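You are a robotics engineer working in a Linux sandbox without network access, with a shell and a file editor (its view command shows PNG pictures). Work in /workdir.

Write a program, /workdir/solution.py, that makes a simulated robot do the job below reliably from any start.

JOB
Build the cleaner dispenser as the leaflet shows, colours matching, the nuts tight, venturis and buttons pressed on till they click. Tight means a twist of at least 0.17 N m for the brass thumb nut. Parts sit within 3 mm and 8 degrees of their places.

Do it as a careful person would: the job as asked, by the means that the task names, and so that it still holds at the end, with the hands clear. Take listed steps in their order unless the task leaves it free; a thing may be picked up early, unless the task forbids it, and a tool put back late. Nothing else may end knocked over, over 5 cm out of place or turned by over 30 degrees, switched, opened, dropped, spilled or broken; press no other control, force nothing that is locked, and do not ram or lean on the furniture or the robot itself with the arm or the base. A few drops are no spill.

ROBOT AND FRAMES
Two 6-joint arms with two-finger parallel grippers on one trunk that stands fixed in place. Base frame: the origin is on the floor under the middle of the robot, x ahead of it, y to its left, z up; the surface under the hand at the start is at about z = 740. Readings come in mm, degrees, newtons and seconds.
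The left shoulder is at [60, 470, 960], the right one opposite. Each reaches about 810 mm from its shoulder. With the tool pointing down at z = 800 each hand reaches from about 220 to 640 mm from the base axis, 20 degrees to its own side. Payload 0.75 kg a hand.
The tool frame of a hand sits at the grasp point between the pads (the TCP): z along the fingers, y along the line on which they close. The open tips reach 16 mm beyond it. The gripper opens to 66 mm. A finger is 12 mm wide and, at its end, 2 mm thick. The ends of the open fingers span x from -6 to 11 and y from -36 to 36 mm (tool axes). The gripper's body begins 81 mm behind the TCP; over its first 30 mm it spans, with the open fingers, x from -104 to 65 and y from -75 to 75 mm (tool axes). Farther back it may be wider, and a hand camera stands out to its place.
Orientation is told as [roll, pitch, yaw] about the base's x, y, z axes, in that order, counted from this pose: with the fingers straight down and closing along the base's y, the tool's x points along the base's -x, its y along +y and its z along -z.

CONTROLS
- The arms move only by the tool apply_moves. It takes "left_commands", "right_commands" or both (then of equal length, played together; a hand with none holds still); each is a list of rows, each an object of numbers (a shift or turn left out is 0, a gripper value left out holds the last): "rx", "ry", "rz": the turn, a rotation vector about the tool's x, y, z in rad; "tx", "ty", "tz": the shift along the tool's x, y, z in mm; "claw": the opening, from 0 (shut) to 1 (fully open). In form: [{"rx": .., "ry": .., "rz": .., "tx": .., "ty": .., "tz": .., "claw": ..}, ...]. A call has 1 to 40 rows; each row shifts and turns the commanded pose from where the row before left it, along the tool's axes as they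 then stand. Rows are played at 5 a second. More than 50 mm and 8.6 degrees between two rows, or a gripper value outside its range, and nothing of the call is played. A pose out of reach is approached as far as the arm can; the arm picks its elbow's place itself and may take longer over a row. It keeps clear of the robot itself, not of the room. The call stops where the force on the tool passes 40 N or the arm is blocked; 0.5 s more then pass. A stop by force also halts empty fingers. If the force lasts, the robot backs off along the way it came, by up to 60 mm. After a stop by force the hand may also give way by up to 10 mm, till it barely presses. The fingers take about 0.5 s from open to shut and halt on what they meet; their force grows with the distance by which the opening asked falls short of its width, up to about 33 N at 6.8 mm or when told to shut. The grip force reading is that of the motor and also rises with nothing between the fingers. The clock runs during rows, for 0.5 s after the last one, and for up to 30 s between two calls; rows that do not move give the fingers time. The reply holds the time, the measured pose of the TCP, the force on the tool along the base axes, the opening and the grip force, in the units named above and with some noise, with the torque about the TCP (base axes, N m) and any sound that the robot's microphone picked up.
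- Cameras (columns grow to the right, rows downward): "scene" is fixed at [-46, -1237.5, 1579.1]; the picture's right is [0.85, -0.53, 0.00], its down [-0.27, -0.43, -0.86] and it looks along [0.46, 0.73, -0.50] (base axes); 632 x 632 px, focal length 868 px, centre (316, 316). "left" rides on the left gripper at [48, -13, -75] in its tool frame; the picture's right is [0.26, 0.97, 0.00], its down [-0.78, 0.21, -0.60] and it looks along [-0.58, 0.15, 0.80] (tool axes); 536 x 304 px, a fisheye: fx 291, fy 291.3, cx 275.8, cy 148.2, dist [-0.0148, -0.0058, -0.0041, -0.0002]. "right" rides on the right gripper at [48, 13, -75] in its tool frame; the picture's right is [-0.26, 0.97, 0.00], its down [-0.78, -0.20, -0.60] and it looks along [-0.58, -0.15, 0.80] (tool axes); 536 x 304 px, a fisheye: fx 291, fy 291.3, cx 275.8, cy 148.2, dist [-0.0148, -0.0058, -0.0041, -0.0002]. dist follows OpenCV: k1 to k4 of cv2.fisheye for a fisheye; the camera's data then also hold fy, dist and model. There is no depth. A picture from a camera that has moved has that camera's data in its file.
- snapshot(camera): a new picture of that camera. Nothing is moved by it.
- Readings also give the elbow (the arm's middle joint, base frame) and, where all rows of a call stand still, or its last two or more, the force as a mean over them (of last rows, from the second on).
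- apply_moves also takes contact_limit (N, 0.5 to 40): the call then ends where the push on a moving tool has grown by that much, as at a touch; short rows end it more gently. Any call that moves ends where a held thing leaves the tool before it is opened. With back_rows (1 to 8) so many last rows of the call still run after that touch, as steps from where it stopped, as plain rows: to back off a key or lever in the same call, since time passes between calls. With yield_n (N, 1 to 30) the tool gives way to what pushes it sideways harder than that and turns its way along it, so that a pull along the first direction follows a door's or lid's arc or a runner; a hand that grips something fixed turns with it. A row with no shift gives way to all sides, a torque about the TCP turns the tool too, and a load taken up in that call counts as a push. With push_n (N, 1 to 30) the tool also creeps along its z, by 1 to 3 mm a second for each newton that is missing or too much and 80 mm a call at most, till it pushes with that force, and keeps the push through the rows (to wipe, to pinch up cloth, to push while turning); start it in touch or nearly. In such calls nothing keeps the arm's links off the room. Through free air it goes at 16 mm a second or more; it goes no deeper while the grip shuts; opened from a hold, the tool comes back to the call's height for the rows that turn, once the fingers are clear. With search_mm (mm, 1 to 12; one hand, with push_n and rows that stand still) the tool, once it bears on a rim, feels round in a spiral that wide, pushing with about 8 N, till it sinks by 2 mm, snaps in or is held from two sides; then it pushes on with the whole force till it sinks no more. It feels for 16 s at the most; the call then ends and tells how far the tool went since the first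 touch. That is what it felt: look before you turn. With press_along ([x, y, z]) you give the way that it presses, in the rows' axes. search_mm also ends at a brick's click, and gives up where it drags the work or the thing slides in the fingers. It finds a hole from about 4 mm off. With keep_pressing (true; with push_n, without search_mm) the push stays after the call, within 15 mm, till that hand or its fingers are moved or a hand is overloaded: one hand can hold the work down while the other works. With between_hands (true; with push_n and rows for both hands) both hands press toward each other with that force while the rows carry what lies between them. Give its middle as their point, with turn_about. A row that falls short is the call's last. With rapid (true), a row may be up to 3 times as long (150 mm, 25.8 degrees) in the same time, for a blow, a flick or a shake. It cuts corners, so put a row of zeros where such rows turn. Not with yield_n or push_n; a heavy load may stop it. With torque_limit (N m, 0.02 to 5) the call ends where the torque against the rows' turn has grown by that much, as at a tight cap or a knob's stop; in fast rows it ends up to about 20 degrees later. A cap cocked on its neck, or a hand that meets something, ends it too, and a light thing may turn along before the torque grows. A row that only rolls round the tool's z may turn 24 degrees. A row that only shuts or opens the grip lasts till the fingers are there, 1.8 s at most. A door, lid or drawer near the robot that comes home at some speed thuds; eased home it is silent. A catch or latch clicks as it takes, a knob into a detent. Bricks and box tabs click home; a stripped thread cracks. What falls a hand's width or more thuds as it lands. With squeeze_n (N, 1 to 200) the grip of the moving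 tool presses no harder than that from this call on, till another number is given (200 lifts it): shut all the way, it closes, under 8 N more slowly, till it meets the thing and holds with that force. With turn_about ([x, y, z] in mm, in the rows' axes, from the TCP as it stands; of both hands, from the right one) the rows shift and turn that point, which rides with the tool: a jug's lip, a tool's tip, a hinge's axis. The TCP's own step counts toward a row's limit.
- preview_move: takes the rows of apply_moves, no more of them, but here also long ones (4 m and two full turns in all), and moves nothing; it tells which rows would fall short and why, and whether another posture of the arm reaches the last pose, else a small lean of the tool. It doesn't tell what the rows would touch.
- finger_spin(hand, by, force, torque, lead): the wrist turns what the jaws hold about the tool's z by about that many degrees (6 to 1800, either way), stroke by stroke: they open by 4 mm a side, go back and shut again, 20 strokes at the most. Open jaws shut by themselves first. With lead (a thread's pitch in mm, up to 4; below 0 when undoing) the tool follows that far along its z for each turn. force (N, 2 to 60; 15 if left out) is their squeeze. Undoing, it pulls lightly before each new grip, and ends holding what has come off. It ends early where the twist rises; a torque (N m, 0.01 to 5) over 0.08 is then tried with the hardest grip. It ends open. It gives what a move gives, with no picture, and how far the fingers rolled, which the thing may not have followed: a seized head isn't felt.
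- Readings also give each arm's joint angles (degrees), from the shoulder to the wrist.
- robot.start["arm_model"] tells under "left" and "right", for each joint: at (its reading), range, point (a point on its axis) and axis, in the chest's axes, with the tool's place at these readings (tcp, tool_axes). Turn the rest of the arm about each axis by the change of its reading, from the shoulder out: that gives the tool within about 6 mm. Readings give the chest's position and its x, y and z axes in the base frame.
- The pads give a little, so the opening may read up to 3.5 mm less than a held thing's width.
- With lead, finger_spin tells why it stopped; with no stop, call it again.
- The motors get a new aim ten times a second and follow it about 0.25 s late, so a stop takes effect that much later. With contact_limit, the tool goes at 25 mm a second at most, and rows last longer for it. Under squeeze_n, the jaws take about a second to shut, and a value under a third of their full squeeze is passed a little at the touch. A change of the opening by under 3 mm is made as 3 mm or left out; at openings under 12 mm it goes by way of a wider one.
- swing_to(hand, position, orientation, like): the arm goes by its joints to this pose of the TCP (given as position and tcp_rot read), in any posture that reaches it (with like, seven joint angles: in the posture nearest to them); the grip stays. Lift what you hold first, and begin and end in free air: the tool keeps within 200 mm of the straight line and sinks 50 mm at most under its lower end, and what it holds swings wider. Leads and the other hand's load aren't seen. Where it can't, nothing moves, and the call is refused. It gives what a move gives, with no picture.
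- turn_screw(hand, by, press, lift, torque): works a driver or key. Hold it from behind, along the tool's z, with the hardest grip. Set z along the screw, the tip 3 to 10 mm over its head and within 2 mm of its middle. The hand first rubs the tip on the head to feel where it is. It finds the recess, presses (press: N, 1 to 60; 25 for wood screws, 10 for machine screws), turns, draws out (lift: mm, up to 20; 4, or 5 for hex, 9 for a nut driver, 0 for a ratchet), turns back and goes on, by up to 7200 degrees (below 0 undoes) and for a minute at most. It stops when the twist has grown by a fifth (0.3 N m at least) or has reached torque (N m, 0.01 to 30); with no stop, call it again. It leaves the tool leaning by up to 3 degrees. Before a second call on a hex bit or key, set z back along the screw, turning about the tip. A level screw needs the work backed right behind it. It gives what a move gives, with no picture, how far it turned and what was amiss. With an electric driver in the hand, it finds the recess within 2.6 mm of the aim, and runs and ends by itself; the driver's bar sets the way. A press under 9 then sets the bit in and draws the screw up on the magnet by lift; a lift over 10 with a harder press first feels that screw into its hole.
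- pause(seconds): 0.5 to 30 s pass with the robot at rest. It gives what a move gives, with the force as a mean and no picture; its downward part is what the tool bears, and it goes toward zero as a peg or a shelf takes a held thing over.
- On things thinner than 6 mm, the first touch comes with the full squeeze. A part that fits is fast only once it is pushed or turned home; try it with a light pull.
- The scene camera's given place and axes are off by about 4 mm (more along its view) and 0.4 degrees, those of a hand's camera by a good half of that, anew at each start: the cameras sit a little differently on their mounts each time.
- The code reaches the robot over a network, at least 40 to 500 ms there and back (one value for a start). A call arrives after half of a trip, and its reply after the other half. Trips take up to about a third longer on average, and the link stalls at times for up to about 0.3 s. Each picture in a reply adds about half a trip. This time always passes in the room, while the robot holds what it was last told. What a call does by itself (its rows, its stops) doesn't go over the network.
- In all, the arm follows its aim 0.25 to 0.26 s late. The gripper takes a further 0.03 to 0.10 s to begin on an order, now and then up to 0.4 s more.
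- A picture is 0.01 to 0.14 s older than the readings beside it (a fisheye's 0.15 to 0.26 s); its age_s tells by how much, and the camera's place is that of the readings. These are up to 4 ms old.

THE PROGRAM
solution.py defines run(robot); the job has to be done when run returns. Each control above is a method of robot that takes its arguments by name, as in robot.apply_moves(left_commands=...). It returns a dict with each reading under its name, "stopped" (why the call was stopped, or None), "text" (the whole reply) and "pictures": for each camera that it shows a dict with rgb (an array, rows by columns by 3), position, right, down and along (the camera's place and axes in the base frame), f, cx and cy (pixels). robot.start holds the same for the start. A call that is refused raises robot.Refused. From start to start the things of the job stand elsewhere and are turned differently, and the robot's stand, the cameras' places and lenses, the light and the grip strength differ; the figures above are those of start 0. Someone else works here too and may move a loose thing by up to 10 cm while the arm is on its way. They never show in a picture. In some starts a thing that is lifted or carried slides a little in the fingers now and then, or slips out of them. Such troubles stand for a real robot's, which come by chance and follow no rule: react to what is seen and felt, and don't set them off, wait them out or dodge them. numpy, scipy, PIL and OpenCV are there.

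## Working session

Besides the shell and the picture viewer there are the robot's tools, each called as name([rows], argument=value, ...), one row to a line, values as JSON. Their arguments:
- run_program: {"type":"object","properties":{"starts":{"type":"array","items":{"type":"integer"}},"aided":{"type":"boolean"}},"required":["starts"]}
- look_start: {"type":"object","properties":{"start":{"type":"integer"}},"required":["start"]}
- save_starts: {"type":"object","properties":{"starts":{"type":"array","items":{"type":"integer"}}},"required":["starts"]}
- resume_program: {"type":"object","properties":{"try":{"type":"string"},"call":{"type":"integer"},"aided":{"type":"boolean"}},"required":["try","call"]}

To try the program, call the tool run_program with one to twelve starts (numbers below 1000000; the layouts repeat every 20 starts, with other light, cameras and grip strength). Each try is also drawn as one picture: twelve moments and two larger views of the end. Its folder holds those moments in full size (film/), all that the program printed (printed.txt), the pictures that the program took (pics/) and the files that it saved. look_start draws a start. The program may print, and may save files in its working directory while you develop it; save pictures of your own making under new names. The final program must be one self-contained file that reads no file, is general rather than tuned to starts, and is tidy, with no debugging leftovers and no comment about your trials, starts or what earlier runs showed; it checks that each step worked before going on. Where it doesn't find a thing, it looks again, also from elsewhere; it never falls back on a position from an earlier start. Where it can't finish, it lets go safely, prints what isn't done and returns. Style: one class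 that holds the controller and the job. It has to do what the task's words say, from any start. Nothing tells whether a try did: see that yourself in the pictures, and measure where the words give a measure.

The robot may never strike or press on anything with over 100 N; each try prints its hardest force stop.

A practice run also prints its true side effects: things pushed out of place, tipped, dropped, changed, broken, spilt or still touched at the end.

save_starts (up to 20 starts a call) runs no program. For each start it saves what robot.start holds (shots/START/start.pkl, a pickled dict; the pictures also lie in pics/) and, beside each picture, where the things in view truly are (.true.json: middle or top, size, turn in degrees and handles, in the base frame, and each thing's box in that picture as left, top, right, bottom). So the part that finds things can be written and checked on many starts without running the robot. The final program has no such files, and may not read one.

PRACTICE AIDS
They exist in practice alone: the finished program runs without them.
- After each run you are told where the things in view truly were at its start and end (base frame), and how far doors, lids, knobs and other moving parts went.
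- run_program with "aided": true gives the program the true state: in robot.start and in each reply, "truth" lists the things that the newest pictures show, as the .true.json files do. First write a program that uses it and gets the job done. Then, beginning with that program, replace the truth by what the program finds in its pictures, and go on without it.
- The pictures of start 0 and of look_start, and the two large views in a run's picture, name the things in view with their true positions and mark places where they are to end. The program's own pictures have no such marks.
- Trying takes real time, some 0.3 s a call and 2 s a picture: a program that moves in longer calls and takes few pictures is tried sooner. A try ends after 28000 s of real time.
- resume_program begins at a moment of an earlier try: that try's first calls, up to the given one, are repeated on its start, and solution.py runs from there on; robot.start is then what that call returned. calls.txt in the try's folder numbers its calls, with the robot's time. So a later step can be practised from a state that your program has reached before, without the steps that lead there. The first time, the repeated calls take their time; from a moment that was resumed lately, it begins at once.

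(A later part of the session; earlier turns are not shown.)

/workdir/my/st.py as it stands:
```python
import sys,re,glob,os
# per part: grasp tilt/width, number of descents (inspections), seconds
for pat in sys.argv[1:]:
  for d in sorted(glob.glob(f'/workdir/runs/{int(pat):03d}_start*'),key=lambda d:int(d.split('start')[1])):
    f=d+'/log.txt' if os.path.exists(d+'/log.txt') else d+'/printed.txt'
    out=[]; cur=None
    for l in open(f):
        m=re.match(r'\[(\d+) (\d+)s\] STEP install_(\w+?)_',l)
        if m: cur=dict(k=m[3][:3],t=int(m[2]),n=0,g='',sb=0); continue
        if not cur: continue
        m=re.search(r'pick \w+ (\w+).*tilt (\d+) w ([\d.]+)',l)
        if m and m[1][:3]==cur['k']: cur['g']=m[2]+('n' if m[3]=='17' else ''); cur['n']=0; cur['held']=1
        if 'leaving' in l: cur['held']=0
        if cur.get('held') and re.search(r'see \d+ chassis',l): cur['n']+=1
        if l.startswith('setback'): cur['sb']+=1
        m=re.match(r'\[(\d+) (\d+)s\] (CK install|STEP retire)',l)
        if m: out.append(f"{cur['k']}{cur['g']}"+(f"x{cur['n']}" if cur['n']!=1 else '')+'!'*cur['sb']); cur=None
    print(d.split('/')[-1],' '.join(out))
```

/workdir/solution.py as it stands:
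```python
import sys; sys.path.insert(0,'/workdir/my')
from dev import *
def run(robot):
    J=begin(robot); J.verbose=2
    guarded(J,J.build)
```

run_program(starts=[310,311,312,313,314,315,316,317,318,319], aided=true)

```text
start 310: the program ran to its end; ended at 1926 s after 991 calls; force stops 0; side effects: none; picture: runs/061_start310/film.png
truly, at the start (base frame, mm): dispenser chassis middle [534.0, -23.0, 771.0], turned -89.0 degrees; red piston middle [723.0, 218.0, 770.0], turned 78.0 degrees; yellow metering tip middle [639.0, 202.0, 758.0], turned 78.0 degrees; return spring middle [405.0, -120.0, 751.0], turned 89.0 degrees; blue piston middle [537.0, 357.0, 770.0], turned 104.0 degrees; purple metering tip middle [656.0, 280.0, 758.0], turned 78.0 degrees; return spring middle [350.0, -172.0, 751.0], turned 72.0 degrees; green piston middle [656.0, 113.0, 770.0], turned 82.0 degrees; orange metering tip middle [648.0, 241.0, 758.0], turned 78.0 degrees; return spring middle [499.0, -417.0, 751.0], turned 107.0 degrees; valve cover middle [661.0, -317.0, 747.0], turned -91.0 degrees; venturi middle [506.0, 192.0, 756.0], turned -47.0 degrees; red push button middle [599.0, -401.0, 749.0], turned 93.0 degrees; venturi middle [403.0, 205.0, 756.0], turned -75.0 degrees; blue push button middle [511.0, -243.0, 749.0], turned 101.0 degrees; venturi middle [438.0, 291.0, 756.0], turned -63.0 degrees
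truly, at the end (base frame, mm): dispenser chassis middle [293.0, -8.0, 771.0], turned -93.0 degrees; red piston middle [341.0, 50.0, 790.0], turned 2.0 degrees; yellow metering tip middle [285.0, 53.0, 785.0], turned 32.0 degrees; return spring middle [337.0, -18.0, 797.0], turned 98.0 degrees; blue piston middle [338.0, -18.0, 790.0], turned 58.0 degrees; purple metering tip middle [281.0, -16.0, 785.0], turned 44.0 degrees; return spring middle [341.0, 50.0, 797.0], turned 87.0 degrees; orange metering tip middle [277.0, -83.0, 785.0], turned 29.0 degrees; return spring middle [334.0, -86.0, 797.0], turned 165.0 degrees; valve cover middle [338.0, -18.0, 778.0], turned -93.0 degrees; venturi middle [271.0, -83.0, 764.0], turned -93.0 degrees; red push button middle [341.0, 50.0, 817.0], turned 135.0 degrees; venturi middle [278.0, 53.0, 764.0], turned -93.0 degrees; blue push button middle [338.0, -18.0, 817.0], turned 130.0 degrees; venturi middle [275.0, -15.0, 764.0], turned -93.0 degrees; green push button middle [334.0, -86.0, 817.0], turned 137.0 degrees
0 setbacks; The dispenser is built.

start 311: the program ran to its end; ended at 1640 s after 1016 calls; force stops 0; side effects: none; picture: runs/061_start311/film.png
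truly, at the start (base frame, mm): dispenser chassis middle [551.0, -1.0, 771.0], turned -111.0 degrees; red piston middle [614.0, 259.0, 770.0], turned 97.0 degrees; return spring middle [361.0, -181.0, 751.0], turned 62.0 degrees; blue piston middle [518.0, 342.0, 770.0], turned 77.0 degrees; purple metering tip middle [681.0, 323.0, 758.0], turned 78.0 degrees; return spring middle [362.0, -284.0, 751.0], turned 118.0 degrees; green piston middle [583.0, 202.0, 770.0], turned 83.0 degrees; orange metering tip middle [673.0, 284.0, 758.0], turned 78.0 degrees; return spring middle [418.0, -337.0, 751.0], turned 96.0 degrees; valve cover middle [662.0, -365.0, 747.0], turned -94.0 degrees; venturi middle [513.0, 203.0, 756.0], turned -108.0 degrees; red push button middle [549.0, -384.0, 749.0], turned 92.0 degrees; venturi middle [517.0, 262.0, 756.0], turned -85.0 degrees; blue push button middle [504.0, -251.0, 749.0], turned 87.0 degrees; venturi middle [383.0, 303.0, 756.0], turned -114.0 degrees; green push button middle [545.0, -326.0, 749.0], turned 94.0 degrees
truly, at the end (base frame, mm): dispenser chassis middle [297.0, -11.0, 771.0], turned -93.0 degrees; red piston middle [345.0, 47.0, 790.0], turned 52.0 degrees; yellow metering tip middle [289.0, 49.0, 785.0], turned 47.0 degrees; return spring middle [338.0, -89.0, 797.0], turned 45.0 degrees; blue piston middle [342.0, -21.0, 790.0], turned 33.0 degrees; purple metering tip middle [286.0, -18.0, 785.0], turned 30.0 degrees; return spring middle [346.0, 47.0, 797.0], turned 146.0 degrees; green piston middle [339.0, -88.0, 790.0], turned 55.0 degrees; orange metering tip middle [283.0, -86.0, 785.0], turned 31.0 degrees; return spring middle [342.0, -21.0, 797.0], turned 137.0 degrees; valve cover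 middle [342.0, -21.0, 778.0], turned -93.0 degrees; venturi middle [279.0, -18.0, 764.0], turned -93.0 degrees; red push button middle [345.0, 47.0, 817.0], turned 135.0 degrees; venturi middle [276.0, -86.0, 764.0], turned -93.0 degrees; blue push button middle [342.0, -21.0, 817.0], turned 115.0 degrees; venturi middle [283.0, 50.0, 764.0], turned -93.0 degrees
0 setbacks; The dispenser is built.

start 312: the program ran to its end; ended at 1916 s after 1030 calls; force stops 0; side effects: none; picture: runs/061_start312/film.png
truly, at the start (base frame, mm): dispenser chassis middle [510.0, -9.0, 771.0], turned -108.0 degrees; red piston middle [539.0, 292.0, 770.0], turned 120.0 degrees; yellow metering tip middle [658.0, 239.0, 758.0], turned 92.0 degrees; return spring middle [468.0, -221.0, 751.0], turned 51.0 degrees; blue piston middle [601.0, 354.0, 770.0], turned 96.0 degrees; purple metering tip middle [655.0, 319.0, 758.0], turned 92.0 degrees; return spring middle [427.0, -233.0, 751.0], turned 123.0 degrees; green piston middle [678.0, 113.0, 770.0], turned 121.0 degrees; orange metering tip middle [657.0, 279.0, 758.0], turned 92.0 degrees; return spring middle [469.0, -305.0, 751.0], turned 52.0 degrees; valve cover middle [664.0, -384.0, 747.0], turned -86.0 degrees; venturi middle [413.0, 200.0, 756.0], turned -97.0 degrees; red push button middle [511.0, -367.0, 749.0], turned 118.0 degrees; venturi middle [520.0, 214.0, 756.0], turned -111.0 degrees; blue push button middle [532.0, -203.0, 749.0], turned 94.0 degrees; venturi middle [531.0, 356.0, 756.0], turned -95.0 degrees
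truly, at the end (base frame, mm): dispenser chassis middle [298.0, -8.0, 771.0], turned -88.0 degrees; red piston middle [341.0, 54.0, 790.0], turned 77.0 degrees; yellow metering tip middle [286.0, 51.0, 785.0], turned 65.0 degrees; blue piston middle [343.0, -14.0, 790.0], turned 53.0 degrees; purple metering tip middle [288.0, -16.0, 785.0], turned 33.0 degrees; green piston middle [345.0, -82.0, 790.0], turned 92.0 degrees; orange metering tip middle [289.0, -84.0, 785.0], turned 34.0 degrees; return spring middle [345.0, -82.0, 797.0], turned 83.0 degrees; valve cover middle [343.0, -14.0, 778.0], turned -89.0 degrees; venturi middle [283.0, -85.0, 764.0], turned -88.0 degrees; red push button middle [341.0, 54.0, 817.0], turned 164.0 degrees; venturi middle [279.0, 51.0, 764.0], turned -88.0 degrees; blue push button middle [343.0, -14.0, 817.0], turned 129.0 degrees; venturi middle [281.0, -17.0, 764.0], turned -88.0 degrees; green push button middle [345.0, -82.0, 817.0], turned 123.0 degrees; brass thumb nut middle [346.0, -125.0, 793.0], turned 59.0 degrees
1 setbacks; The dispenser is built.

start 313: the program ran to its end; ended at 1719 s after 976 calls; force stops 0; side effects: none; picture: runs/061_start313/film.png
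truly, at the start (base frame, mm): dispenser chassis middle [546.0, -13.0, 771.0], turned -104.0 degrees; red piston middle [526.0, 224.0, 770.0], turned 106.0 degrees; yellow metering tip middle [706.0, 252.0, 758.0], turned 115.0 degrees; return spring middle [478.0, -221.0, 751.0], turned 61.0 degrees; blue piston middle [514.0, 290.0, 770.0], turned 125.0 degrees; purple metering tip middle [672.0, 324.0, 758.0], turned 115.0 degrees; return spring middle [594.0, -205.0, 751.0], turned 59.0 degrees; green piston middle [577.0, 183.0, 770.0], turned 70.0 degrees; orange metering tip middle [689.0, 288.0, 758.0], turned 115.0 degrees; return spring middle [333.0, -281.0, 751.0], turned 78.0 degrees; valve cover middle [667.0, -330.0, 747.0], turned -93.0 degrees; venturi middle [361.0, 86.0, 756.0], turned -86.0 degrees; red push button middle [527.0, -409.0, 749.0], turned 87.0 degrees; venturi middle [398.0, 233.0, 756.0], turned -91.0 degrees; blue push button middle [539.0, -227.0, 749.0], turned 98.0 degrees; venturi middle [406.0, 331.0, 756.0], turned -53.0 degrees
truly, at the end (base frame, mm): dispenser chassis middle [296.0, -10.0, 771.0], turned -90.0 degrees; red piston middle [341.0, 50.0, 790.0], turned 77.0 degrees; yellow metering tip middle [285.0, 50.0, 785.0], turned 70.0 degrees; purple metering tip middle [285.0, -18.0, 785.0], turned 69.0 degrees; orange metering tip middle [284.0, -86.0, 785.0], turned 53.0 degrees; return spring middle [340.0, -86.0, 797.0], turned 107.0 degrees; valve cover middle [341.0, -17.0, 778.0], turned -91.0 degrees; venturi middle [278.0, -18.0, 764.0], turned -90.0 degrees; venturi middle [278.0, 50.0, 764.0], turned -90.0 degrees; venturi middle [278.0, -86.0, 764.0], turned -90.0 degrees; green push button middle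 [340.0, -86.0, 817.0], turned 105.0 degrees; brass thumb nut middle [340.0, -128.0, 793.0], turned 95.0 degrees; brass thumb nut middle [341.0, 92.0, 793.0], turned 98.0 degrees; tip holder middle [689.0, 288.0, 747.0], turned -65.0 degrees
0 setbacks; The dispenser is built.

start 314: the program ran to its end; ended at 1589 s after 932 calls; force stops 0; side effects: none; picture: runs/061_start314/film.png
truly, at the start (base frame, mm): dispenser chassis middle [545.0, -18.0, 771.0], turned -75.0 degrees; red piston middle [636.0, 188.0, 770.0], turned 78.0 degrees; yellow metering tip middle [642.0, 258.0, 758.0], turned 65.0 degrees; return spring middle [409.0, -219.0, 751.0], turned 113.0 degrees; blue piston middle [554.0, 329.0, 770.0], turned 102.0 degrees; purple metering tip middle [676.0, 331.0, 758.0], turned 65.0 degrees; return spring middle [341.0, -262.0, 751.0], turned 126.0 degrees; green piston middle [682.0, 188.0, 770.0], turned 90.0 degrees; orange metering tip middle [659.0, 295.0, 758.0], turned 65.0 degrees; return spring middle [413.0, -275.0, 751.0], turned 108.0 degrees; valve cover middle [662.0, -327.0, 747.0], turned -88.0 degrees; venturi middle [478.0, 209.0, 756.0], turned -87.0 degrees; red push button middle [531.0, -365.0, 749.0], turned 60.0 degrees; venturi middle [464.0, 273.0, 756.0], turned -96.0 degrees; blue push button middle [536.0, -224.0, 749.0], turned 76.0 degrees; venturi middle [465.0, 356.0, 756.0], turned -78.0 degrees
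truly, at the end (base frame, mm): dispenser chassis middle [297.0, -4.0, 771.0], turned -90.0 degrees; red piston middle [342.0, 56.0, 790.0], turned 47.0 degrees; yellow metering tip middle [286.0, 56.0, 785.0], turned 36.0 degrees; blue piston middle [342.0, -12.0, 790.0], turned 56.0 degrees; purple metering tip middle [286.0, -12.0, 785.0], turned 38.0 degrees; return spring middle [342.0, -81.0, 797.0], turned 156.0 degrees; green piston middle [341.0, -81.0, 790.0], turned 59.0 degrees; orange metering tip middle [286.0, -80.0, 785.0], turned 5.0 degrees; return spring middle [342.0, 56.0, 797.0], turned 137.0 degrees; valve cover middle [341.0, -13.0, 778.0], turned -90.0 degrees; venturi middle [279.0, -80.0, 764.0], turned -90.0 degrees; red push button middle [342.0, 56.0, 817.0], turned 105.0 degrees; venturi middle [280.0, 56.0, 764.0], turned -90.0 degrees; blue push button middle [342.0, -12.0, 817.0], turned 106.0 degrees; venturi middle [279.0, -12.0, 764.0], turned -90.0 degrees; green push button middle [341.0, -81.0, 817.0], turned 143.0 degrees
0 setbacks; The dispenser is built.

start 315: the program ran to its end; ended at 1499 s after 975 calls; force stops 0; side effects: none; picture: runs/061_start315/film.png
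truly, at the start (base frame, mm): dispenser chassis middle [553.0, -18.0, 771.0], turned -98.0 degrees; red piston middle [515.0, 186.0, 770.0], turned 89.0 degrees; yellow metering tip middle [691.0, 241.0, 758.0], turned 82.0 degrees; return spring middle [418.0, -190.0, 751.0], turned 57.0 degrees; blue piston middle [494.0, 299.0, 770.0], turned 102.0 degrees; purple metering tip middle [703.0, 320.0, 758.0], turned 82.0 degrees; return spring middle [515.0, -308.0, 751.0], turned 114.0 degrees; green piston middle [619.0, 225.0, 770.0], turned 73.0 degrees; orange metering tip middle [697.0, 280.0, 758.0], turned 82.0 degrees; return spring middle [473.0, -323.0, 751.0], turned 79.0 degrees; valve cover middle [662.0, -354.0, 747.0], turned -92.0 degrees; venturi middle [359.0, 85.0, 756.0], turned -87.0 degrees; red push button middle [404.0, -246.0, 749.0], turned 125.0 degrees; venturi middle [419.0, 264.0, 756.0], turned -112.0 degrees; blue push button middle [528.0, -237.0, 749.0], turned 105.0 degrees; venturi middle [534.0, 366.0, 756.0], turned -70.0 degrees
truly, at the end (base frame, mm): dispenser chassis middle [290.0, -13.0, 771.0], turned -88.0 degrees; red piston middle [333.0, 49.0, 790.0], turned 60.0 degrees; yellow metering tip middle [277.0, 46.0, 785.0], turned 23.0 degrees; return spring middle [338.0, -87.0, 797.0], turned 73.0 degrees; blue piston middle [336.0, -19.0, 790.0], turned 59.0 degrees; purple metering tip middle [279.0, -21.0, 785.0], turned 28.0 degrees; return spring middle [333.0, 49.0, 797.0], turned 161.0 degrees; green piston middle [338.0, -87.0, 790.0], turned 45.0 degrees; orange metering tip middle [282.0, -89.0, 785.0], turned 24.0 degrees; return spring middle [335.0, -19.0, 797.0], turned 126.0 degrees; valve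 cover middle [336.0, -18.0, 778.0], turned -88.0 degrees; venturi middle [275.0, -89.0, 764.0], turned -88.0 degrees; red push button middle [333.0, 49.0, 817.0], turned 157.0 degrees; venturi middle [270.0, 47.0, 764.0], turned -88.0 degrees; blue push button middle [336.0, -19.0, 817.0], turned 137.0 degrees; venturi middle [273.0, -21.0, 764.0], turned -88.0 degrees
0 setbacks; The dispenser is built.

start 316: the program ran to its end; ended at 1711 s after 928 calls; force stops 0; side effects: none; picture: runs/061_start316/film.png
truly, at the start (base frame, mm): dispenser chassis middle [506.0, -6.0, 771.0], turned -108.0 degrees; red piston middle [597.0, 264.0, 770.0], turned 108.0 degrees; yellow metering tip middle [667.0, 150.0, 758.0], turned 91.0 degrees; return spring middle [528.0, -244.0, 751.0], turned 57.0 degrees; purple metering tip middle [666.0, 230.0, 758.0], turned 91.0 degrees; return spring middle [409.0, -307.0, 751.0], turned 63.0 degrees; green piston middle [580.0, 194.0, 770.0], turned 97.0 degrees; orange metering tip middle [667.0, 190.0, 758.0], turned 91.0 degrees; return spring middle [391.0, -354.0, 751.0], turned 82.0 degrees; valve cover middle [700.0, -366.0, 747.0], turned -100.0 degrees; venturi middle [481.0, 206.0, 756.0], turned -71.0 degrees; red push button middle [556.0, -390.0, 749.0], turned 86.0 degrees; venturi middle [476.0, 262.0, 756.0], turned -102.0 degrees; blue push button middle [416.0, -223.0, 749.0], turned 116.0 degrees; venturi middle [480.0, 358.0, 756.0], turned -56.0 degrees; green push button middle [532.0, -307.0, 749.0], turned 99.0 degrees
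truly, at the end (base frame, mm): dispenser chassis middle [299.0, -16.0, 771.0], turned -93.0 degrees; red piston middle [346.0, 41.0, 790.0], turned 61.0 degrees; yellow metering tip middle [291.0, 44.0, 785.0], turned 43.0 degrees; blue piston middle [344.0, -26.0, 790.0], turned 15.0 degrees; purple metering tip middle [288.0, -24.0, 785.0], turned 44.0 degrees; return spring middle [341.0, -94.0, 797.0], turned 93.0 degrees; orange metering tip middle [285.0, -92.0, 785.0], turned 31.0 degrees; return spring middle [344.0, -26.0, 797.0], turned 125.0 degrees; valve cover middle [344.0, -26.0, 778.0], turned -93.0 degrees; venturi middle [278.0, -91.0, 764.0], turned -93.0 degrees; venturi middle [284.0, 44.0, 764.0], turned -92.0 degrees; blue push button middle [344.0, -26.0, 817.0], turned 144.0 degrees; venturi middle [281.0, -24.0, 764.0], turned -93.0 degrees; green push button middle [341.0, -94.0, 817.0], turned 142.0 degrees; brass thumb nut middle [339.0, -136.0, 793.0], turned 105.0 degrees; brass thumb nut middle [348.0, 84.0, 793.0], turned 63.0 degrees
0 setbacks; The dispenser is built.

start 317: the program ran to its end; ended at 1780 s after 980 calls; force stops 0; side effects: none; picture: runs/061_start317/film.png
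truly, at the start (base frame, mm): dispenser chassis middle [507.0, -54.0, 771.0], turned -105.0 degrees; red piston middle [520.0, 267.0, 770.0], turned 91.0 degrees; yellow metering tip middle [657.0, 213.0, 758.0], turned 94.0 degrees; return spring middle [517.0, -314.0, 751.0], turned 98.0 degrees; blue piston middle [462.0, 286.0, 770.0], turned 111.0 degrees; purple metering tip middle [651.0, 293.0, 758.0], turned 94.0 degrees; return spring middle [430.0, -305.0, 751.0], turned 98.0 degrees; green piston middle [676.0, 114.0, 770.0], turned 98.0 degrees; orange metering tip middle [654.0, 253.0, 758.0], turned 94.0 degrees; return spring middle [360.0, -296.0, 751.0], turned 77.0 degrees; valve cover middle [711.0, -367.0, 747.0], turned -88.0 degrees; venturi middle [504.0, 179.0, 756.0], turned -89.0 degrees; red push button middle [550.0, -366.0, 749.0], turned 67.0 degrees; venturi middle [396.0, 168.0, 756.0], turned -97.0 degrees; blue push button middle [507.0, -247.0, 749.0], turned 83.0 degrees; venturi middle [516.0, 360.0, 756.0], turned -74.0 degrees
truly, at the end (base frame, mm): dispenser chassis middle [294.0, -10.0, 771.0], turned -89.0 degrees; red piston middle [338.0, 51.0, 790.0], turned 63.0 degrees; yellow metering tip middle [283.0, 50.0, 785.0], turned 64.0 degrees; return spring middle [340.0, -17.0, 797.0], turned 141.0 degrees; blue piston middle [340.0, -17.0, 790.0], turned 82.0 degrees; purple metering tip middle [284.0, -18.0, 785.0], turned 37.0 degrees; return spring middle [340.0, -86.0, 797.0], turned 128.0 degrees; orange metering tip middle [285.0, -86.0, 785.0], turned 13.0 degrees; return spring middle [338.0, 50.0, 797.0], turned 104.0 degrees; valve cover middle [339.0, -17.0, 778.0], turned -89.0 degrees; venturi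 middle [277.0, -18.0, 764.0], turned -89.0 degrees; red push button middle [338.0, 51.0, 817.0], turned 112.0 degrees; venturi middle [278.0, -86.0, 764.0], turned -89.0 degrees; blue push button middle [340.0, -17.0, 817.0], turned 113.0 degrees; venturi middle [276.0, 50.0, 764.0], turned -89.0 degrees; green push button middle [340.0, -85.0, 817.0], turned 88.0 degrees
0 setbacks; The dispenser is built.

start 318: the program ran to its end; ended at 1632 s after 941 calls; force stops 0; side effects: none; picture: runs/061_start318/film.png
truly, at the start (base frame, mm): dispenser chassis middle [527.0, -26.0, 771.0], turned -103.0 degrees; red piston middle [555.0, 237.0, 770.0], turned 92.0 degrees; yellow metering tip middle [654.0, 203.0, 758.0], turned 66.0 degrees; return spring middle [390.0, -217.0, 751.0], turned 63.0 degrees; blue piston middle [626.0, 336.0, 770.0], turned 71.0 degrees; purple metering tip middle [686.0, 276.0, 758.0], turned 66.0 degrees; return spring middle [454.0, -289.0, 751.0], turned 94.0 degrees; green piston middle [510.0, 167.0, 770.0], turned 74.0 degrees; orange metering tip middle [670.0, 239.0, 758.0], turned 66.0 degrees; return spring middle [405.0, -257.0, 751.0], turned 114.0 degrees; valve cover middle [674.0, -356.0, 747.0], turned -85.0 degrees; venturi middle [434.0, 181.0, 756.0], turned -73.0 degrees; red push button middle [531.0, -388.0, 749.0], turned 60.0 degrees; venturi middle [436.0, 252.0, 756.0], turned -112.0 degrees; blue push button middle [524.0, -228.0, 749.0], turned 112.0 degrees; venturi middle [489.0, 338.0, 756.0], turned -94.0 degrees
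truly, at the end (base frame, mm): dispenser chassis middle [293.0, -11.0, 771.0], turned -90.0 degrees; red piston middle [338.0, 49.0, 790.0], turned 64.0 degrees; yellow metering tip middle [282.0, 49.0, 785.0], turned 36.0 degrees; return spring middle [338.0, -87.0, 797.0], turned 93.0 degrees; blue piston middle [338.0, -19.0, 790.0], turned 30.0 degrees; purple metering tip middle [282.0, -19.0, 785.0], turned 21.0 degrees; return spring middle [338.0, -18.0, 797.0], turned 124.0 degrees; orange metering tip middle [282.0, -87.0, 785.0], turned 22.0 degrees; return spring middle [338.0, 50.0, 797.0], turned 143.0 degrees; valve cover middle [338.0, -18.0, 778.0], turned -90.0 degrees; venturi middle [275.0, -87.0, 764.0], turned -90.0 degrees; red push button middle [338.0, 49.0, 817.0], turned 105.0 degrees; venturi middle [275.0, 49.0, 764.0], turned -90.0 degrees; blue push button middle [338.0, -19.0, 817.0], turned 142.0 degrees; venturi middle [275.0, -19.0, 764.0], turned -90.0 degrees; green push button middle [338.0, -87.0, 817.0], turned 103.0 degrees
0 setbacks; The dispenser is built.

start 319: the program ran to its end; ended at 1650 s after 1029 calls; force stops 0; side effects: none; picture: runs/061_start319/film.png
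truly, at the start (base frame, mm): dispenser chassis middle [546.0, -32.0, 771.0], turned -87.0 degrees; red piston middle [540.0, 197.0, 770.0], turned 88.0 degrees; yellow metering tip middle [658.0, 189.0, 758.0], turned 87.0 degrees; return spring middle [391.0, -169.0, 751.0], turned 77.0 degrees; blue piston middle [606.0, 305.0, 770.0], turned 55.0 degrees; purple metering tip middle [662.0, 269.0, 758.0], turned 87.0 degrees; return spring middle [483.0, -330.0, 751.0], turned 75.0 degrees; green piston middle [600.0, 241.0, 770.0], turned 59.0 degrees; orange metering tip middle [660.0, 229.0, 758.0], turned 87.0 degrees; return spring middle [396.0, -375.0, 751.0], turned 114.0 degrees; valve cover middle [669.0, -335.0, 747.0], turned -90.0 degrees; venturi middle [456.0, 161.0, 756.0], turned -117.0 degrees; red push button middle [412.0, -271.0, 749.0], turned 108.0 degrees; venturi middle [478.0, 263.0, 756.0], turned -72.0 degrees; blue push button middle [550.0, -235.0, 749.0], turned 81.0 degrees; venturi middle [477.0, 356.0, 756.0], turned -64.0 degrees
truly, at the end (base frame, mm): dispenser chassis middle [285.0, -6.0, 771.0], turned -91.0 degrees; red piston middle [331.0, 53.0, 790.0], turned 55.0 degrees; yellow metering tip middle [275.0, 53.0, 785.0], turned 41.0 degrees; return spring middle [327.0, -83.0, 797.0], turned 91.0 degrees; blue piston middle [329.0, -15.0, 790.0], turned 9.0 degrees; purple metering tip middle [274.0, -15.0, 785.0], turned 55.0 degrees; green piston middle [328.0, -83.0, 790.0], turned 29.0 degrees; orange metering tip middle [272.0, -82.0, 785.0], turned 25.0 degrees; return spring middle [331.0, 52.0, 797.0], turned 158.0 degrees; valve cover middle [329.0, -16.0, 778.0], turned -91.0 degrees; venturi middle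 [268.0, 54.0, 764.0], turned -91.0 degrees; red push button middle [331.0, 53.0, 817.0], turned 135.0 degrees; venturi middle [266.0, -82.0, 764.0], turned -91.0 degrees; blue push button middle [329.0, -15.0, 817.0], turned 108.0 degrees; venturi middle [267.0, -14.0, 764.0], turned -92.0 degrees; green push button middle [328.0, -83.0, 817.0], turned 86.0 degrees
1 setbacks; The dispenser is built.
```

```bash
cd /workdir; grep -n setback runs/061_start*/log.txt | head -20; python3 my/st.py 61 | tail -30; cat my/build.py; ls src
```

```text
runs/061_start312/log.txt:303:setback: stopped in row 6 (right hand): the held thing left the tool; the commanded pose is now the measured one
runs/061_start319/log.txt:335:setback: stopped in row 6 (right hand): the held thing left the tool; the commanded pose is now the measured one
061_start310 ven0 ven0 ven4 tip16 tip12 tip12 pis36 pis0 pis32 cov0 nut16 nut0 spr4 spr0 spr0 but8 but0 but0
061_start311 ven0 ven0 ven4 tip16 tip12 tip16 pis4 pis0 pis8 cov0x2 nut16 nut0 spr4 spr0 spr4 but4 but0 but0
061_start312 ven0 ven0 ven4 tip16 tip8 tip12 pis0 pis0 pis36 cov0 nut16! nut0 spr4 spr0 spr0 but4 but0 but0
061_start313 ven0 ven0 ven4 tip28 tip16 tip20 pis0 pis0 pis12 cov0 nut16 nut0 spr4 spr0 spr0 but4 but0 but0
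061_start314 ven0 ven0 ven4 tip12 tip16 tip12 pis16 pis0 pis28 cov0 nut16 nut0 spr4 spr0 spr0 but8 but0 but0
061_start315 ven0 ven0 ven4 tip28 tip24 tip24 pis0 pis0 pis12 cov0 nut12 nut0 spr4 spr0 spr0 but4 but0 but0
061_start316 ven0 ven0 ven4 tip28 tip16 tip24 pis0 pis0 pis12 cov0 nut16 nut0 spr4 spr0 spr0 but4 but0 but0
061_start317 ven0 ven0 ven4 tip20 tip12 tip16 pis0 pis0 pis40 cov0 nut12 nut0 spr4 spr0 spr0 but4 but0 but0
061_start318 ven0 ven0 ven4 tip20 tip20 tip20 pis0 pis4 pis12 cov0 nut16 nut0 spr4 spr0 spr0 but4 but0 but0
061_start319 ven0 ven0 ven4 tip24 tip20 tip20 pis0 pis4 pis8 cov0 nut16! nut0 spr4 spr0 spr0 but4 but0 but0
import glob,sys
src=lambda p:[open(f).read() for f in sorted(glob.glob('/workdir/src/'+p))]
text='"""Builds the cleaner dispenser with two arms, guided by the hand cameras."""\n\n'
text+='\n\n\n'.join(s.strip('\n') for s in src('[a-d]_*.py'))+'\n\n\n'
text+='\n\n'.join(s.strip('\n') for s in src('[e-y]_*.py'))+'\n\n\ndef run(robot):\n    Assembler(robot).build()\n'
compile(text,'solution','exec')
open(sys.argv[1] if len(sys.argv)>1 else '/workdir/solution.py','w').write(text); print(text.count('\n'),'lines')
a_geom.py
b_parts.py
c_vision.py
d_arm.py
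d_grasp.py
e_core.py
f_sense.py
g_plan.py
h_handle.py
i_job.py
j_fit.py
k_nut.py
l_build.py
```

```bash
cd /workdir; sed -n 285,345p runs/061_start312/log.txt | cut -c1-260; echo ------; sed -n 320,360p runs/061_start319/log.txt | cut -c1-260
```

```text
[440 788s]     settle miss [0.2, -0.0, -0.2] rel [0.0, 0.2, 41.5, 0.4, 0.7, -0.1]
[442 790s]     settle miss [-0.1, -0.4, 0.4] rel [0.4, -0.1, 33.1, 0.1, 0.1, -0.1]
[444 792s]     settle miss [0.7, 0.6, -0.1] rel [-0.7, 0.7, 24.0, 0.1, 0.2, -0.2]
[446 795s]     settle miss [0.1, -0.8, -1.0] rel [0.8, 0.1, 14.0, 0.0, 0.0, -0.2]
[448 797s]     settle miss [0.4, 0.8, 0.3] rel [-0.8, 0.4, 5.3, 0.0, 0.2, -0.2]
[450 800s]     settle miss [0.4, 0.6, 2.2] rel [-0.7, 0.4, 0.7, 0.0, 0.4, -0.2]
[450 800s]   leaving [-0.7, 0.4, 0.7, 0.0, 0.4, -0.2]
[455 806s]   see 65 chassis steel (0.6, 225, 1.7) d(tool) [0.0, -0.3, -0.5]
[455 806s]   see 65 cover black (0.81, 90, 0.6) d(tool) [-0.4, 0.3, -0.0]
[455 806s]   left cover black [-0.4, -0.3, 0.0, -0.0, 0.2, -0.3]
[455 806s] CK install_cover_black_0.0 pic 66
[455 806s] STEP install_nut_brass_-110.0
[455 806s] pick right nut brass [545.4, -255.5, 740.0, 15.1, 0.0] tilt 16 w 24.0 cost 3.1
[458 816s]     settle miss [0.7, 0.4, -0.2]
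[459 816s]   see 66 nut brass (0.77, 38, 0.2) d(tool) [-0.7, 0.1, 0.1]
[462 820s]     settle miss [1.0, -0.9, 0.5]
[463 822s]   held 23.2 pt [4.1, 0.0, 12.4]
[464 825s] apply_moves | stopped in row 6 (right hand): the held thing left the tool; the commanded pose is now the measured one | stopped in row 6 (right hand): the held thing left the tool; the commanded pose is now the measured one
setback: stopped in row 6 (right hand): the held thing left the tool; the commanded pose is now the measured one
[464 825s] RECOVER [('left', 65.6, None), ('right', 0.0, 'nut')] pic 67
[465 826s]   lose nut brass [544.3, -256.5, 842.7, 15.0, 0.7] pic 66
[465 826s] seek nut brass [544.3, -256.5, 842.7]
[469 834s]   see 68 nut brass (0.66, 24, 0.9) d(tool) [2.7, -0.7, -0.4]
[469 834s]   lose nut brass [525.5, -226.8, 754.0, -180.0, 179.8] pic 68
[471 838s]   see 69 nut brass (0.69, 42, 1.5) d(tool) [2.2, -0.4, -0.9]
[471 838s] pick right nut brass [547.1, -434.0, 740.0, -14.9, 0.0] tilt 16 w 24.0 cost 3.1
[474 846s]     settle miss [-0.9, 0.0, -1.5]
[475 846s]   see 70 nut brass (0.77, 37, 0.2) d(tool) [-0.3, -0.5, -0.1]
[478 851s]     settle miss [0.2, -0.1, 0.3]
[479 853s]   held 23.6 pt [3.9, 0.0, 12.2]
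[482 863s]     settle miss [2.1, 0.2, 4.0] rel [-0.4, 2.2, 22.6, 1.2, 2.7, 0.0]
[483 863s]   see 71 nut brass (0.66, 36, 0.1) d(tool) [-0.2, 0.0, -0.1]
[483 863s]   see 71 chassis steel (0.59, 69, 2.1) d(tool) [-0.5, -0.3, -0.3]
[486 867s]     settle miss [-0.6, 0.5, 1.1] rel [0.1, -0.8, 13.7, 0.6, 1.5, -0.2]
[489 871s]     settle miss [-0.4, 0.5, 0.3] rel [0.2, -0.6, 12.9, 0.8, 1.2, 0.1]
[491 873s]     settle miss [-0.2, 0.2, 0.3] rel [0.4, -0.3, 3.9, 0.5, 0.6, -0.1]
[493 876s]     settle miss [-0.3, -0.1, 0.6] rel [0.1, -0.3, -0.9, -0.0, -0.1, -0.1]
[493 876s]   leaving [0.1, -0.3, -0.9, -0.0, -0.1, -0.1]
[498 883s]   see 72 chassis steel (0.55, 58, 1.3) d(tool) [0.1, 0.3, 0.0]
[498 883s]   see 72 nut brass (0.72, 35, 0.8) d(tool) [0.6, 0.0, -0.1]
[498 883s]   left nut brass [0.5, -0.3, -0.1, 0.3, 0.1, 0.0]
[502 896s]     settle miss [-1.0, 1.4, -1.5]
[503 896s]   see 73 chassis steel (0.62, 279, 0.8) d(tool) [0.0, 0.0, 0.3]
[506 902s]   see 74 nut brass (0.8, 42, 1.0) d(tool) [0.2, -0.9, -0.7]
[509 906s]     settle miss [0.1, 1.2, 0.2]
[512 910s]     nut [-109.6, 46.7, 53.9] chassis [286.5, -9.7, 740.0, -90.9, 0.0] in tool [4.3, -0.2, 12.2]
[513 922s]     turned to -164.4 lim 0.17 Tz 0.13 open 23.2 in tool [3.9, 0.4, 11.6] [-1.3, 1.3, -0.5]
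[520 935s]   see 75 nut brass (0.77, 42, 0.3) d(tool) [0.6, -0.3, -0.1]
[523 939s]     settle miss [0.8, 0.8, -0.3]
[526 943s]     nut [-109.6, 46.7, 53.9] chassis [286.7, -10.0, 740.0, -91.0, 0.0] in tool [3.5, -0.1, 11.5]
[527 954s]     turned to -164.4 lim 0.17 Tz 0.17 open 23.6 in tool [3.6, 0.5, 10.8] [-0.8, 0.5, 0.5]
[534 967s]   see 76 nut brass (0.77, 43, 0.4) d(tool) [0.3, -0.3, 0.8]
[537 971s]     settle miss [-0.2, -0.3, 0.4]
[540 975s]     nut [-109.6, 46.7, 53.3] chassis [286.9, -10.1, 740.0, -91.1, 0.0] in tool [2.2, -0.4, 12.0]
[541 987s]     turned to -164.1 lim 0.17 Tz 0.16 open 23.8 in tool [2.4, 0.4, 11.1] [0.4, 1.1, 0.5]
[548 1000s]   see 77 nut brass (0.82, 43, 0.7) d(tool) [-0.0, -0.2, 1.1]
[551 1004s]     settle miss [-0.1, 0.1, 0.4]
[554 1008s]     nut [-109.6, 46.7, 52.3] chassis [287.0, -10.0, 740.0, -91.1, 0.0] in tool [1.7, -0.1, 11.9]
[555 1020s]     turned to -164.7 lim 0.17 Tz 0.14 open 23.6 in tool [2.2, 0.7, 10.8] [-1.5, 0.9, 0.2]
[562 1033s]   see 78 nut brass (0.81, 45, 0.4) d(tool) [0.2, -0.1, 0.7]
[565 1037s]     settle miss [-0.2, -0.7, -0.4]
------
[512 804s]     settle miss [-0.4, 0.1, -0.6] rel [-0.1, -0.5, 12.5, -0.1, 0.0, -0.1]
[514 806s]     settle miss [-0.4, 0.2, -0.4] rel [-0.2, -0.4, 3.1, -0.1, 0.0, -0.1]
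[516 808s]     settle miss [-0.5, 0.2, 2.2] rel [-0.2, -0.5, 0.7, -0.2, -0.1, -0.1]
[516 808s]   leaving [-0.2, -0.5, 0.7, -0.2, -0.1, -0.1]
[521 814s]   see 75 chassis steel (0.61, 247, 1.0) d(tool) [0.1, -0.2, -0.2]
[521 814s]   see 75 cover black (0.79, 153, 1.0) d(tool) [0.1, 0.6, -0.3]
[521 814s]   left cover black [0.1, -0.6, 0.2, 0.1, -0.1, -0.1]
[521 814s] CK install_cover_black_0.0 pic 76
[521 814s] STEP install_nut_brass_-110.0
[521 814s] pick right nut brass [545.8, -344.3, 740.0, -0.2, 0.0] tilt 16 w 24.0 cost 3.1
[524 823s]     settle miss [0.8, 0.6, -1.5]
[525 823s]   see 76 nut brass (0.75, 39, 0.1) d(tool) [-0.4, 0.2, 0.0]
[528 827s]     settle miss [-0.2, 1.0, 0.6]
[529 828s]   held 23.5 pt [3.9, 0.0, 12.6]
[530 831s] apply_moves | stopped in row 6 (right hand): the held thing left the tool; the commanded pose is now the measured one | stopped in row 6 (right hand): the held thing left the tool; the commanded pose is now the measured one
setback: stopped in row 6 (right hand): the held thing left the tool; the commanded pose is now the measured one
[530 831s] RECOVER [('left', 66.0, None), ('right', 0.0, 'nut')] pic 77
[531 832s]   lose nut brass [548.6, -343.8, 844.5, -0.0, 0.6] pic 76
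[531 832s] seek nut brass [548.6, -343.8, 844.5]
[533 835s]   lose button green [515.7, -285.6, 740.0, -0.0, 0.0] pic 77
[533 835s]   see 77 nut brass (0.82, 28, 0.2) d(tool) [0.9, -0.7, -0.3]
[533 835s]   lose nut brass [510.3, -285.8, 740.0, 0.0, 0.0] pic 77
[535 839s]   see 78 nut brass (0.79, 27, 0.1) d(tool) [1.1, 0.2, -0.3]
[535 839s] pick right nut brass [545.8, -164.4, 740.0, -0.2, 0.0] tilt 16 w 24.0 cost 3.1
[538 846s]     settle miss [0.6, -0.8, 2.4]
[539 846s]   see 79 nut brass (0.75, 38, 0.2) d(tool) [-0.5, -0.0, -0.1]
[542 850s]     settle miss [0.4, -0.2, 0.2]
[543 852s]   held 23.8 pt [3.9, 0.0, 12.1]
[546 860s]     settle miss [2.0, -0.7, 1.1] rel [0.7, 2.1, 19.7, 1.3, 2.2, -0.1]
[547 860s]   see 80 nut brass (0.63, 35, 0.8) d(tool) [0.0, 0.0, -0.2]
[547 860s]   see 80 chassis steel (0.59, 90, 2.4) d(tool) [-0.4, 0.1, 0.4]
[550 863s]     settle miss [-1.2, 0.9, 0.7] rel [-0.3, -1.4, 13.3, 0.8, 1.5, 0.3]
[553 866s]     settle miss [-0.8, 0.2, 0.3] rel [0.4, -1.0, 12.9, 0.8, 1.6, 0.2]
[556 869s]     settle miss [-0.0, 0.5, -0.4] rel [0.1, -0.2, 12.2, 0.7, 1.5, 0.1]
[558 871s]     settle miss [-0.2, 0.5, 1.9] rel [0.1, -0.4, 5.5, 0.3, 0.7, 0.0]
[560 873s]     settle miss [0.2, 0.2, 0.9] rel [-0.2, 0.2, -0.6, -0.0, -0.1, -0.3]
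[560 873s]   leaving [-0.2, 0.2, -0.6, -0.0, -0.1, -0.3]
[565 879s]   see 81 chassis steel (0.57, 60, 1.1) d(tool) [0.0, -0.1, 0.0]
[565 879s]   see 81 nut brass (0.71, 36, 1.9) d(tool) [0.8, 0.2, -0.3]
[565 879s]   left nut brass [0.5, -0.5, 0.0, 0.5, 0.5, -0.0]
[569 892s]     settle miss [0.5, 0.6, -2.9]
```

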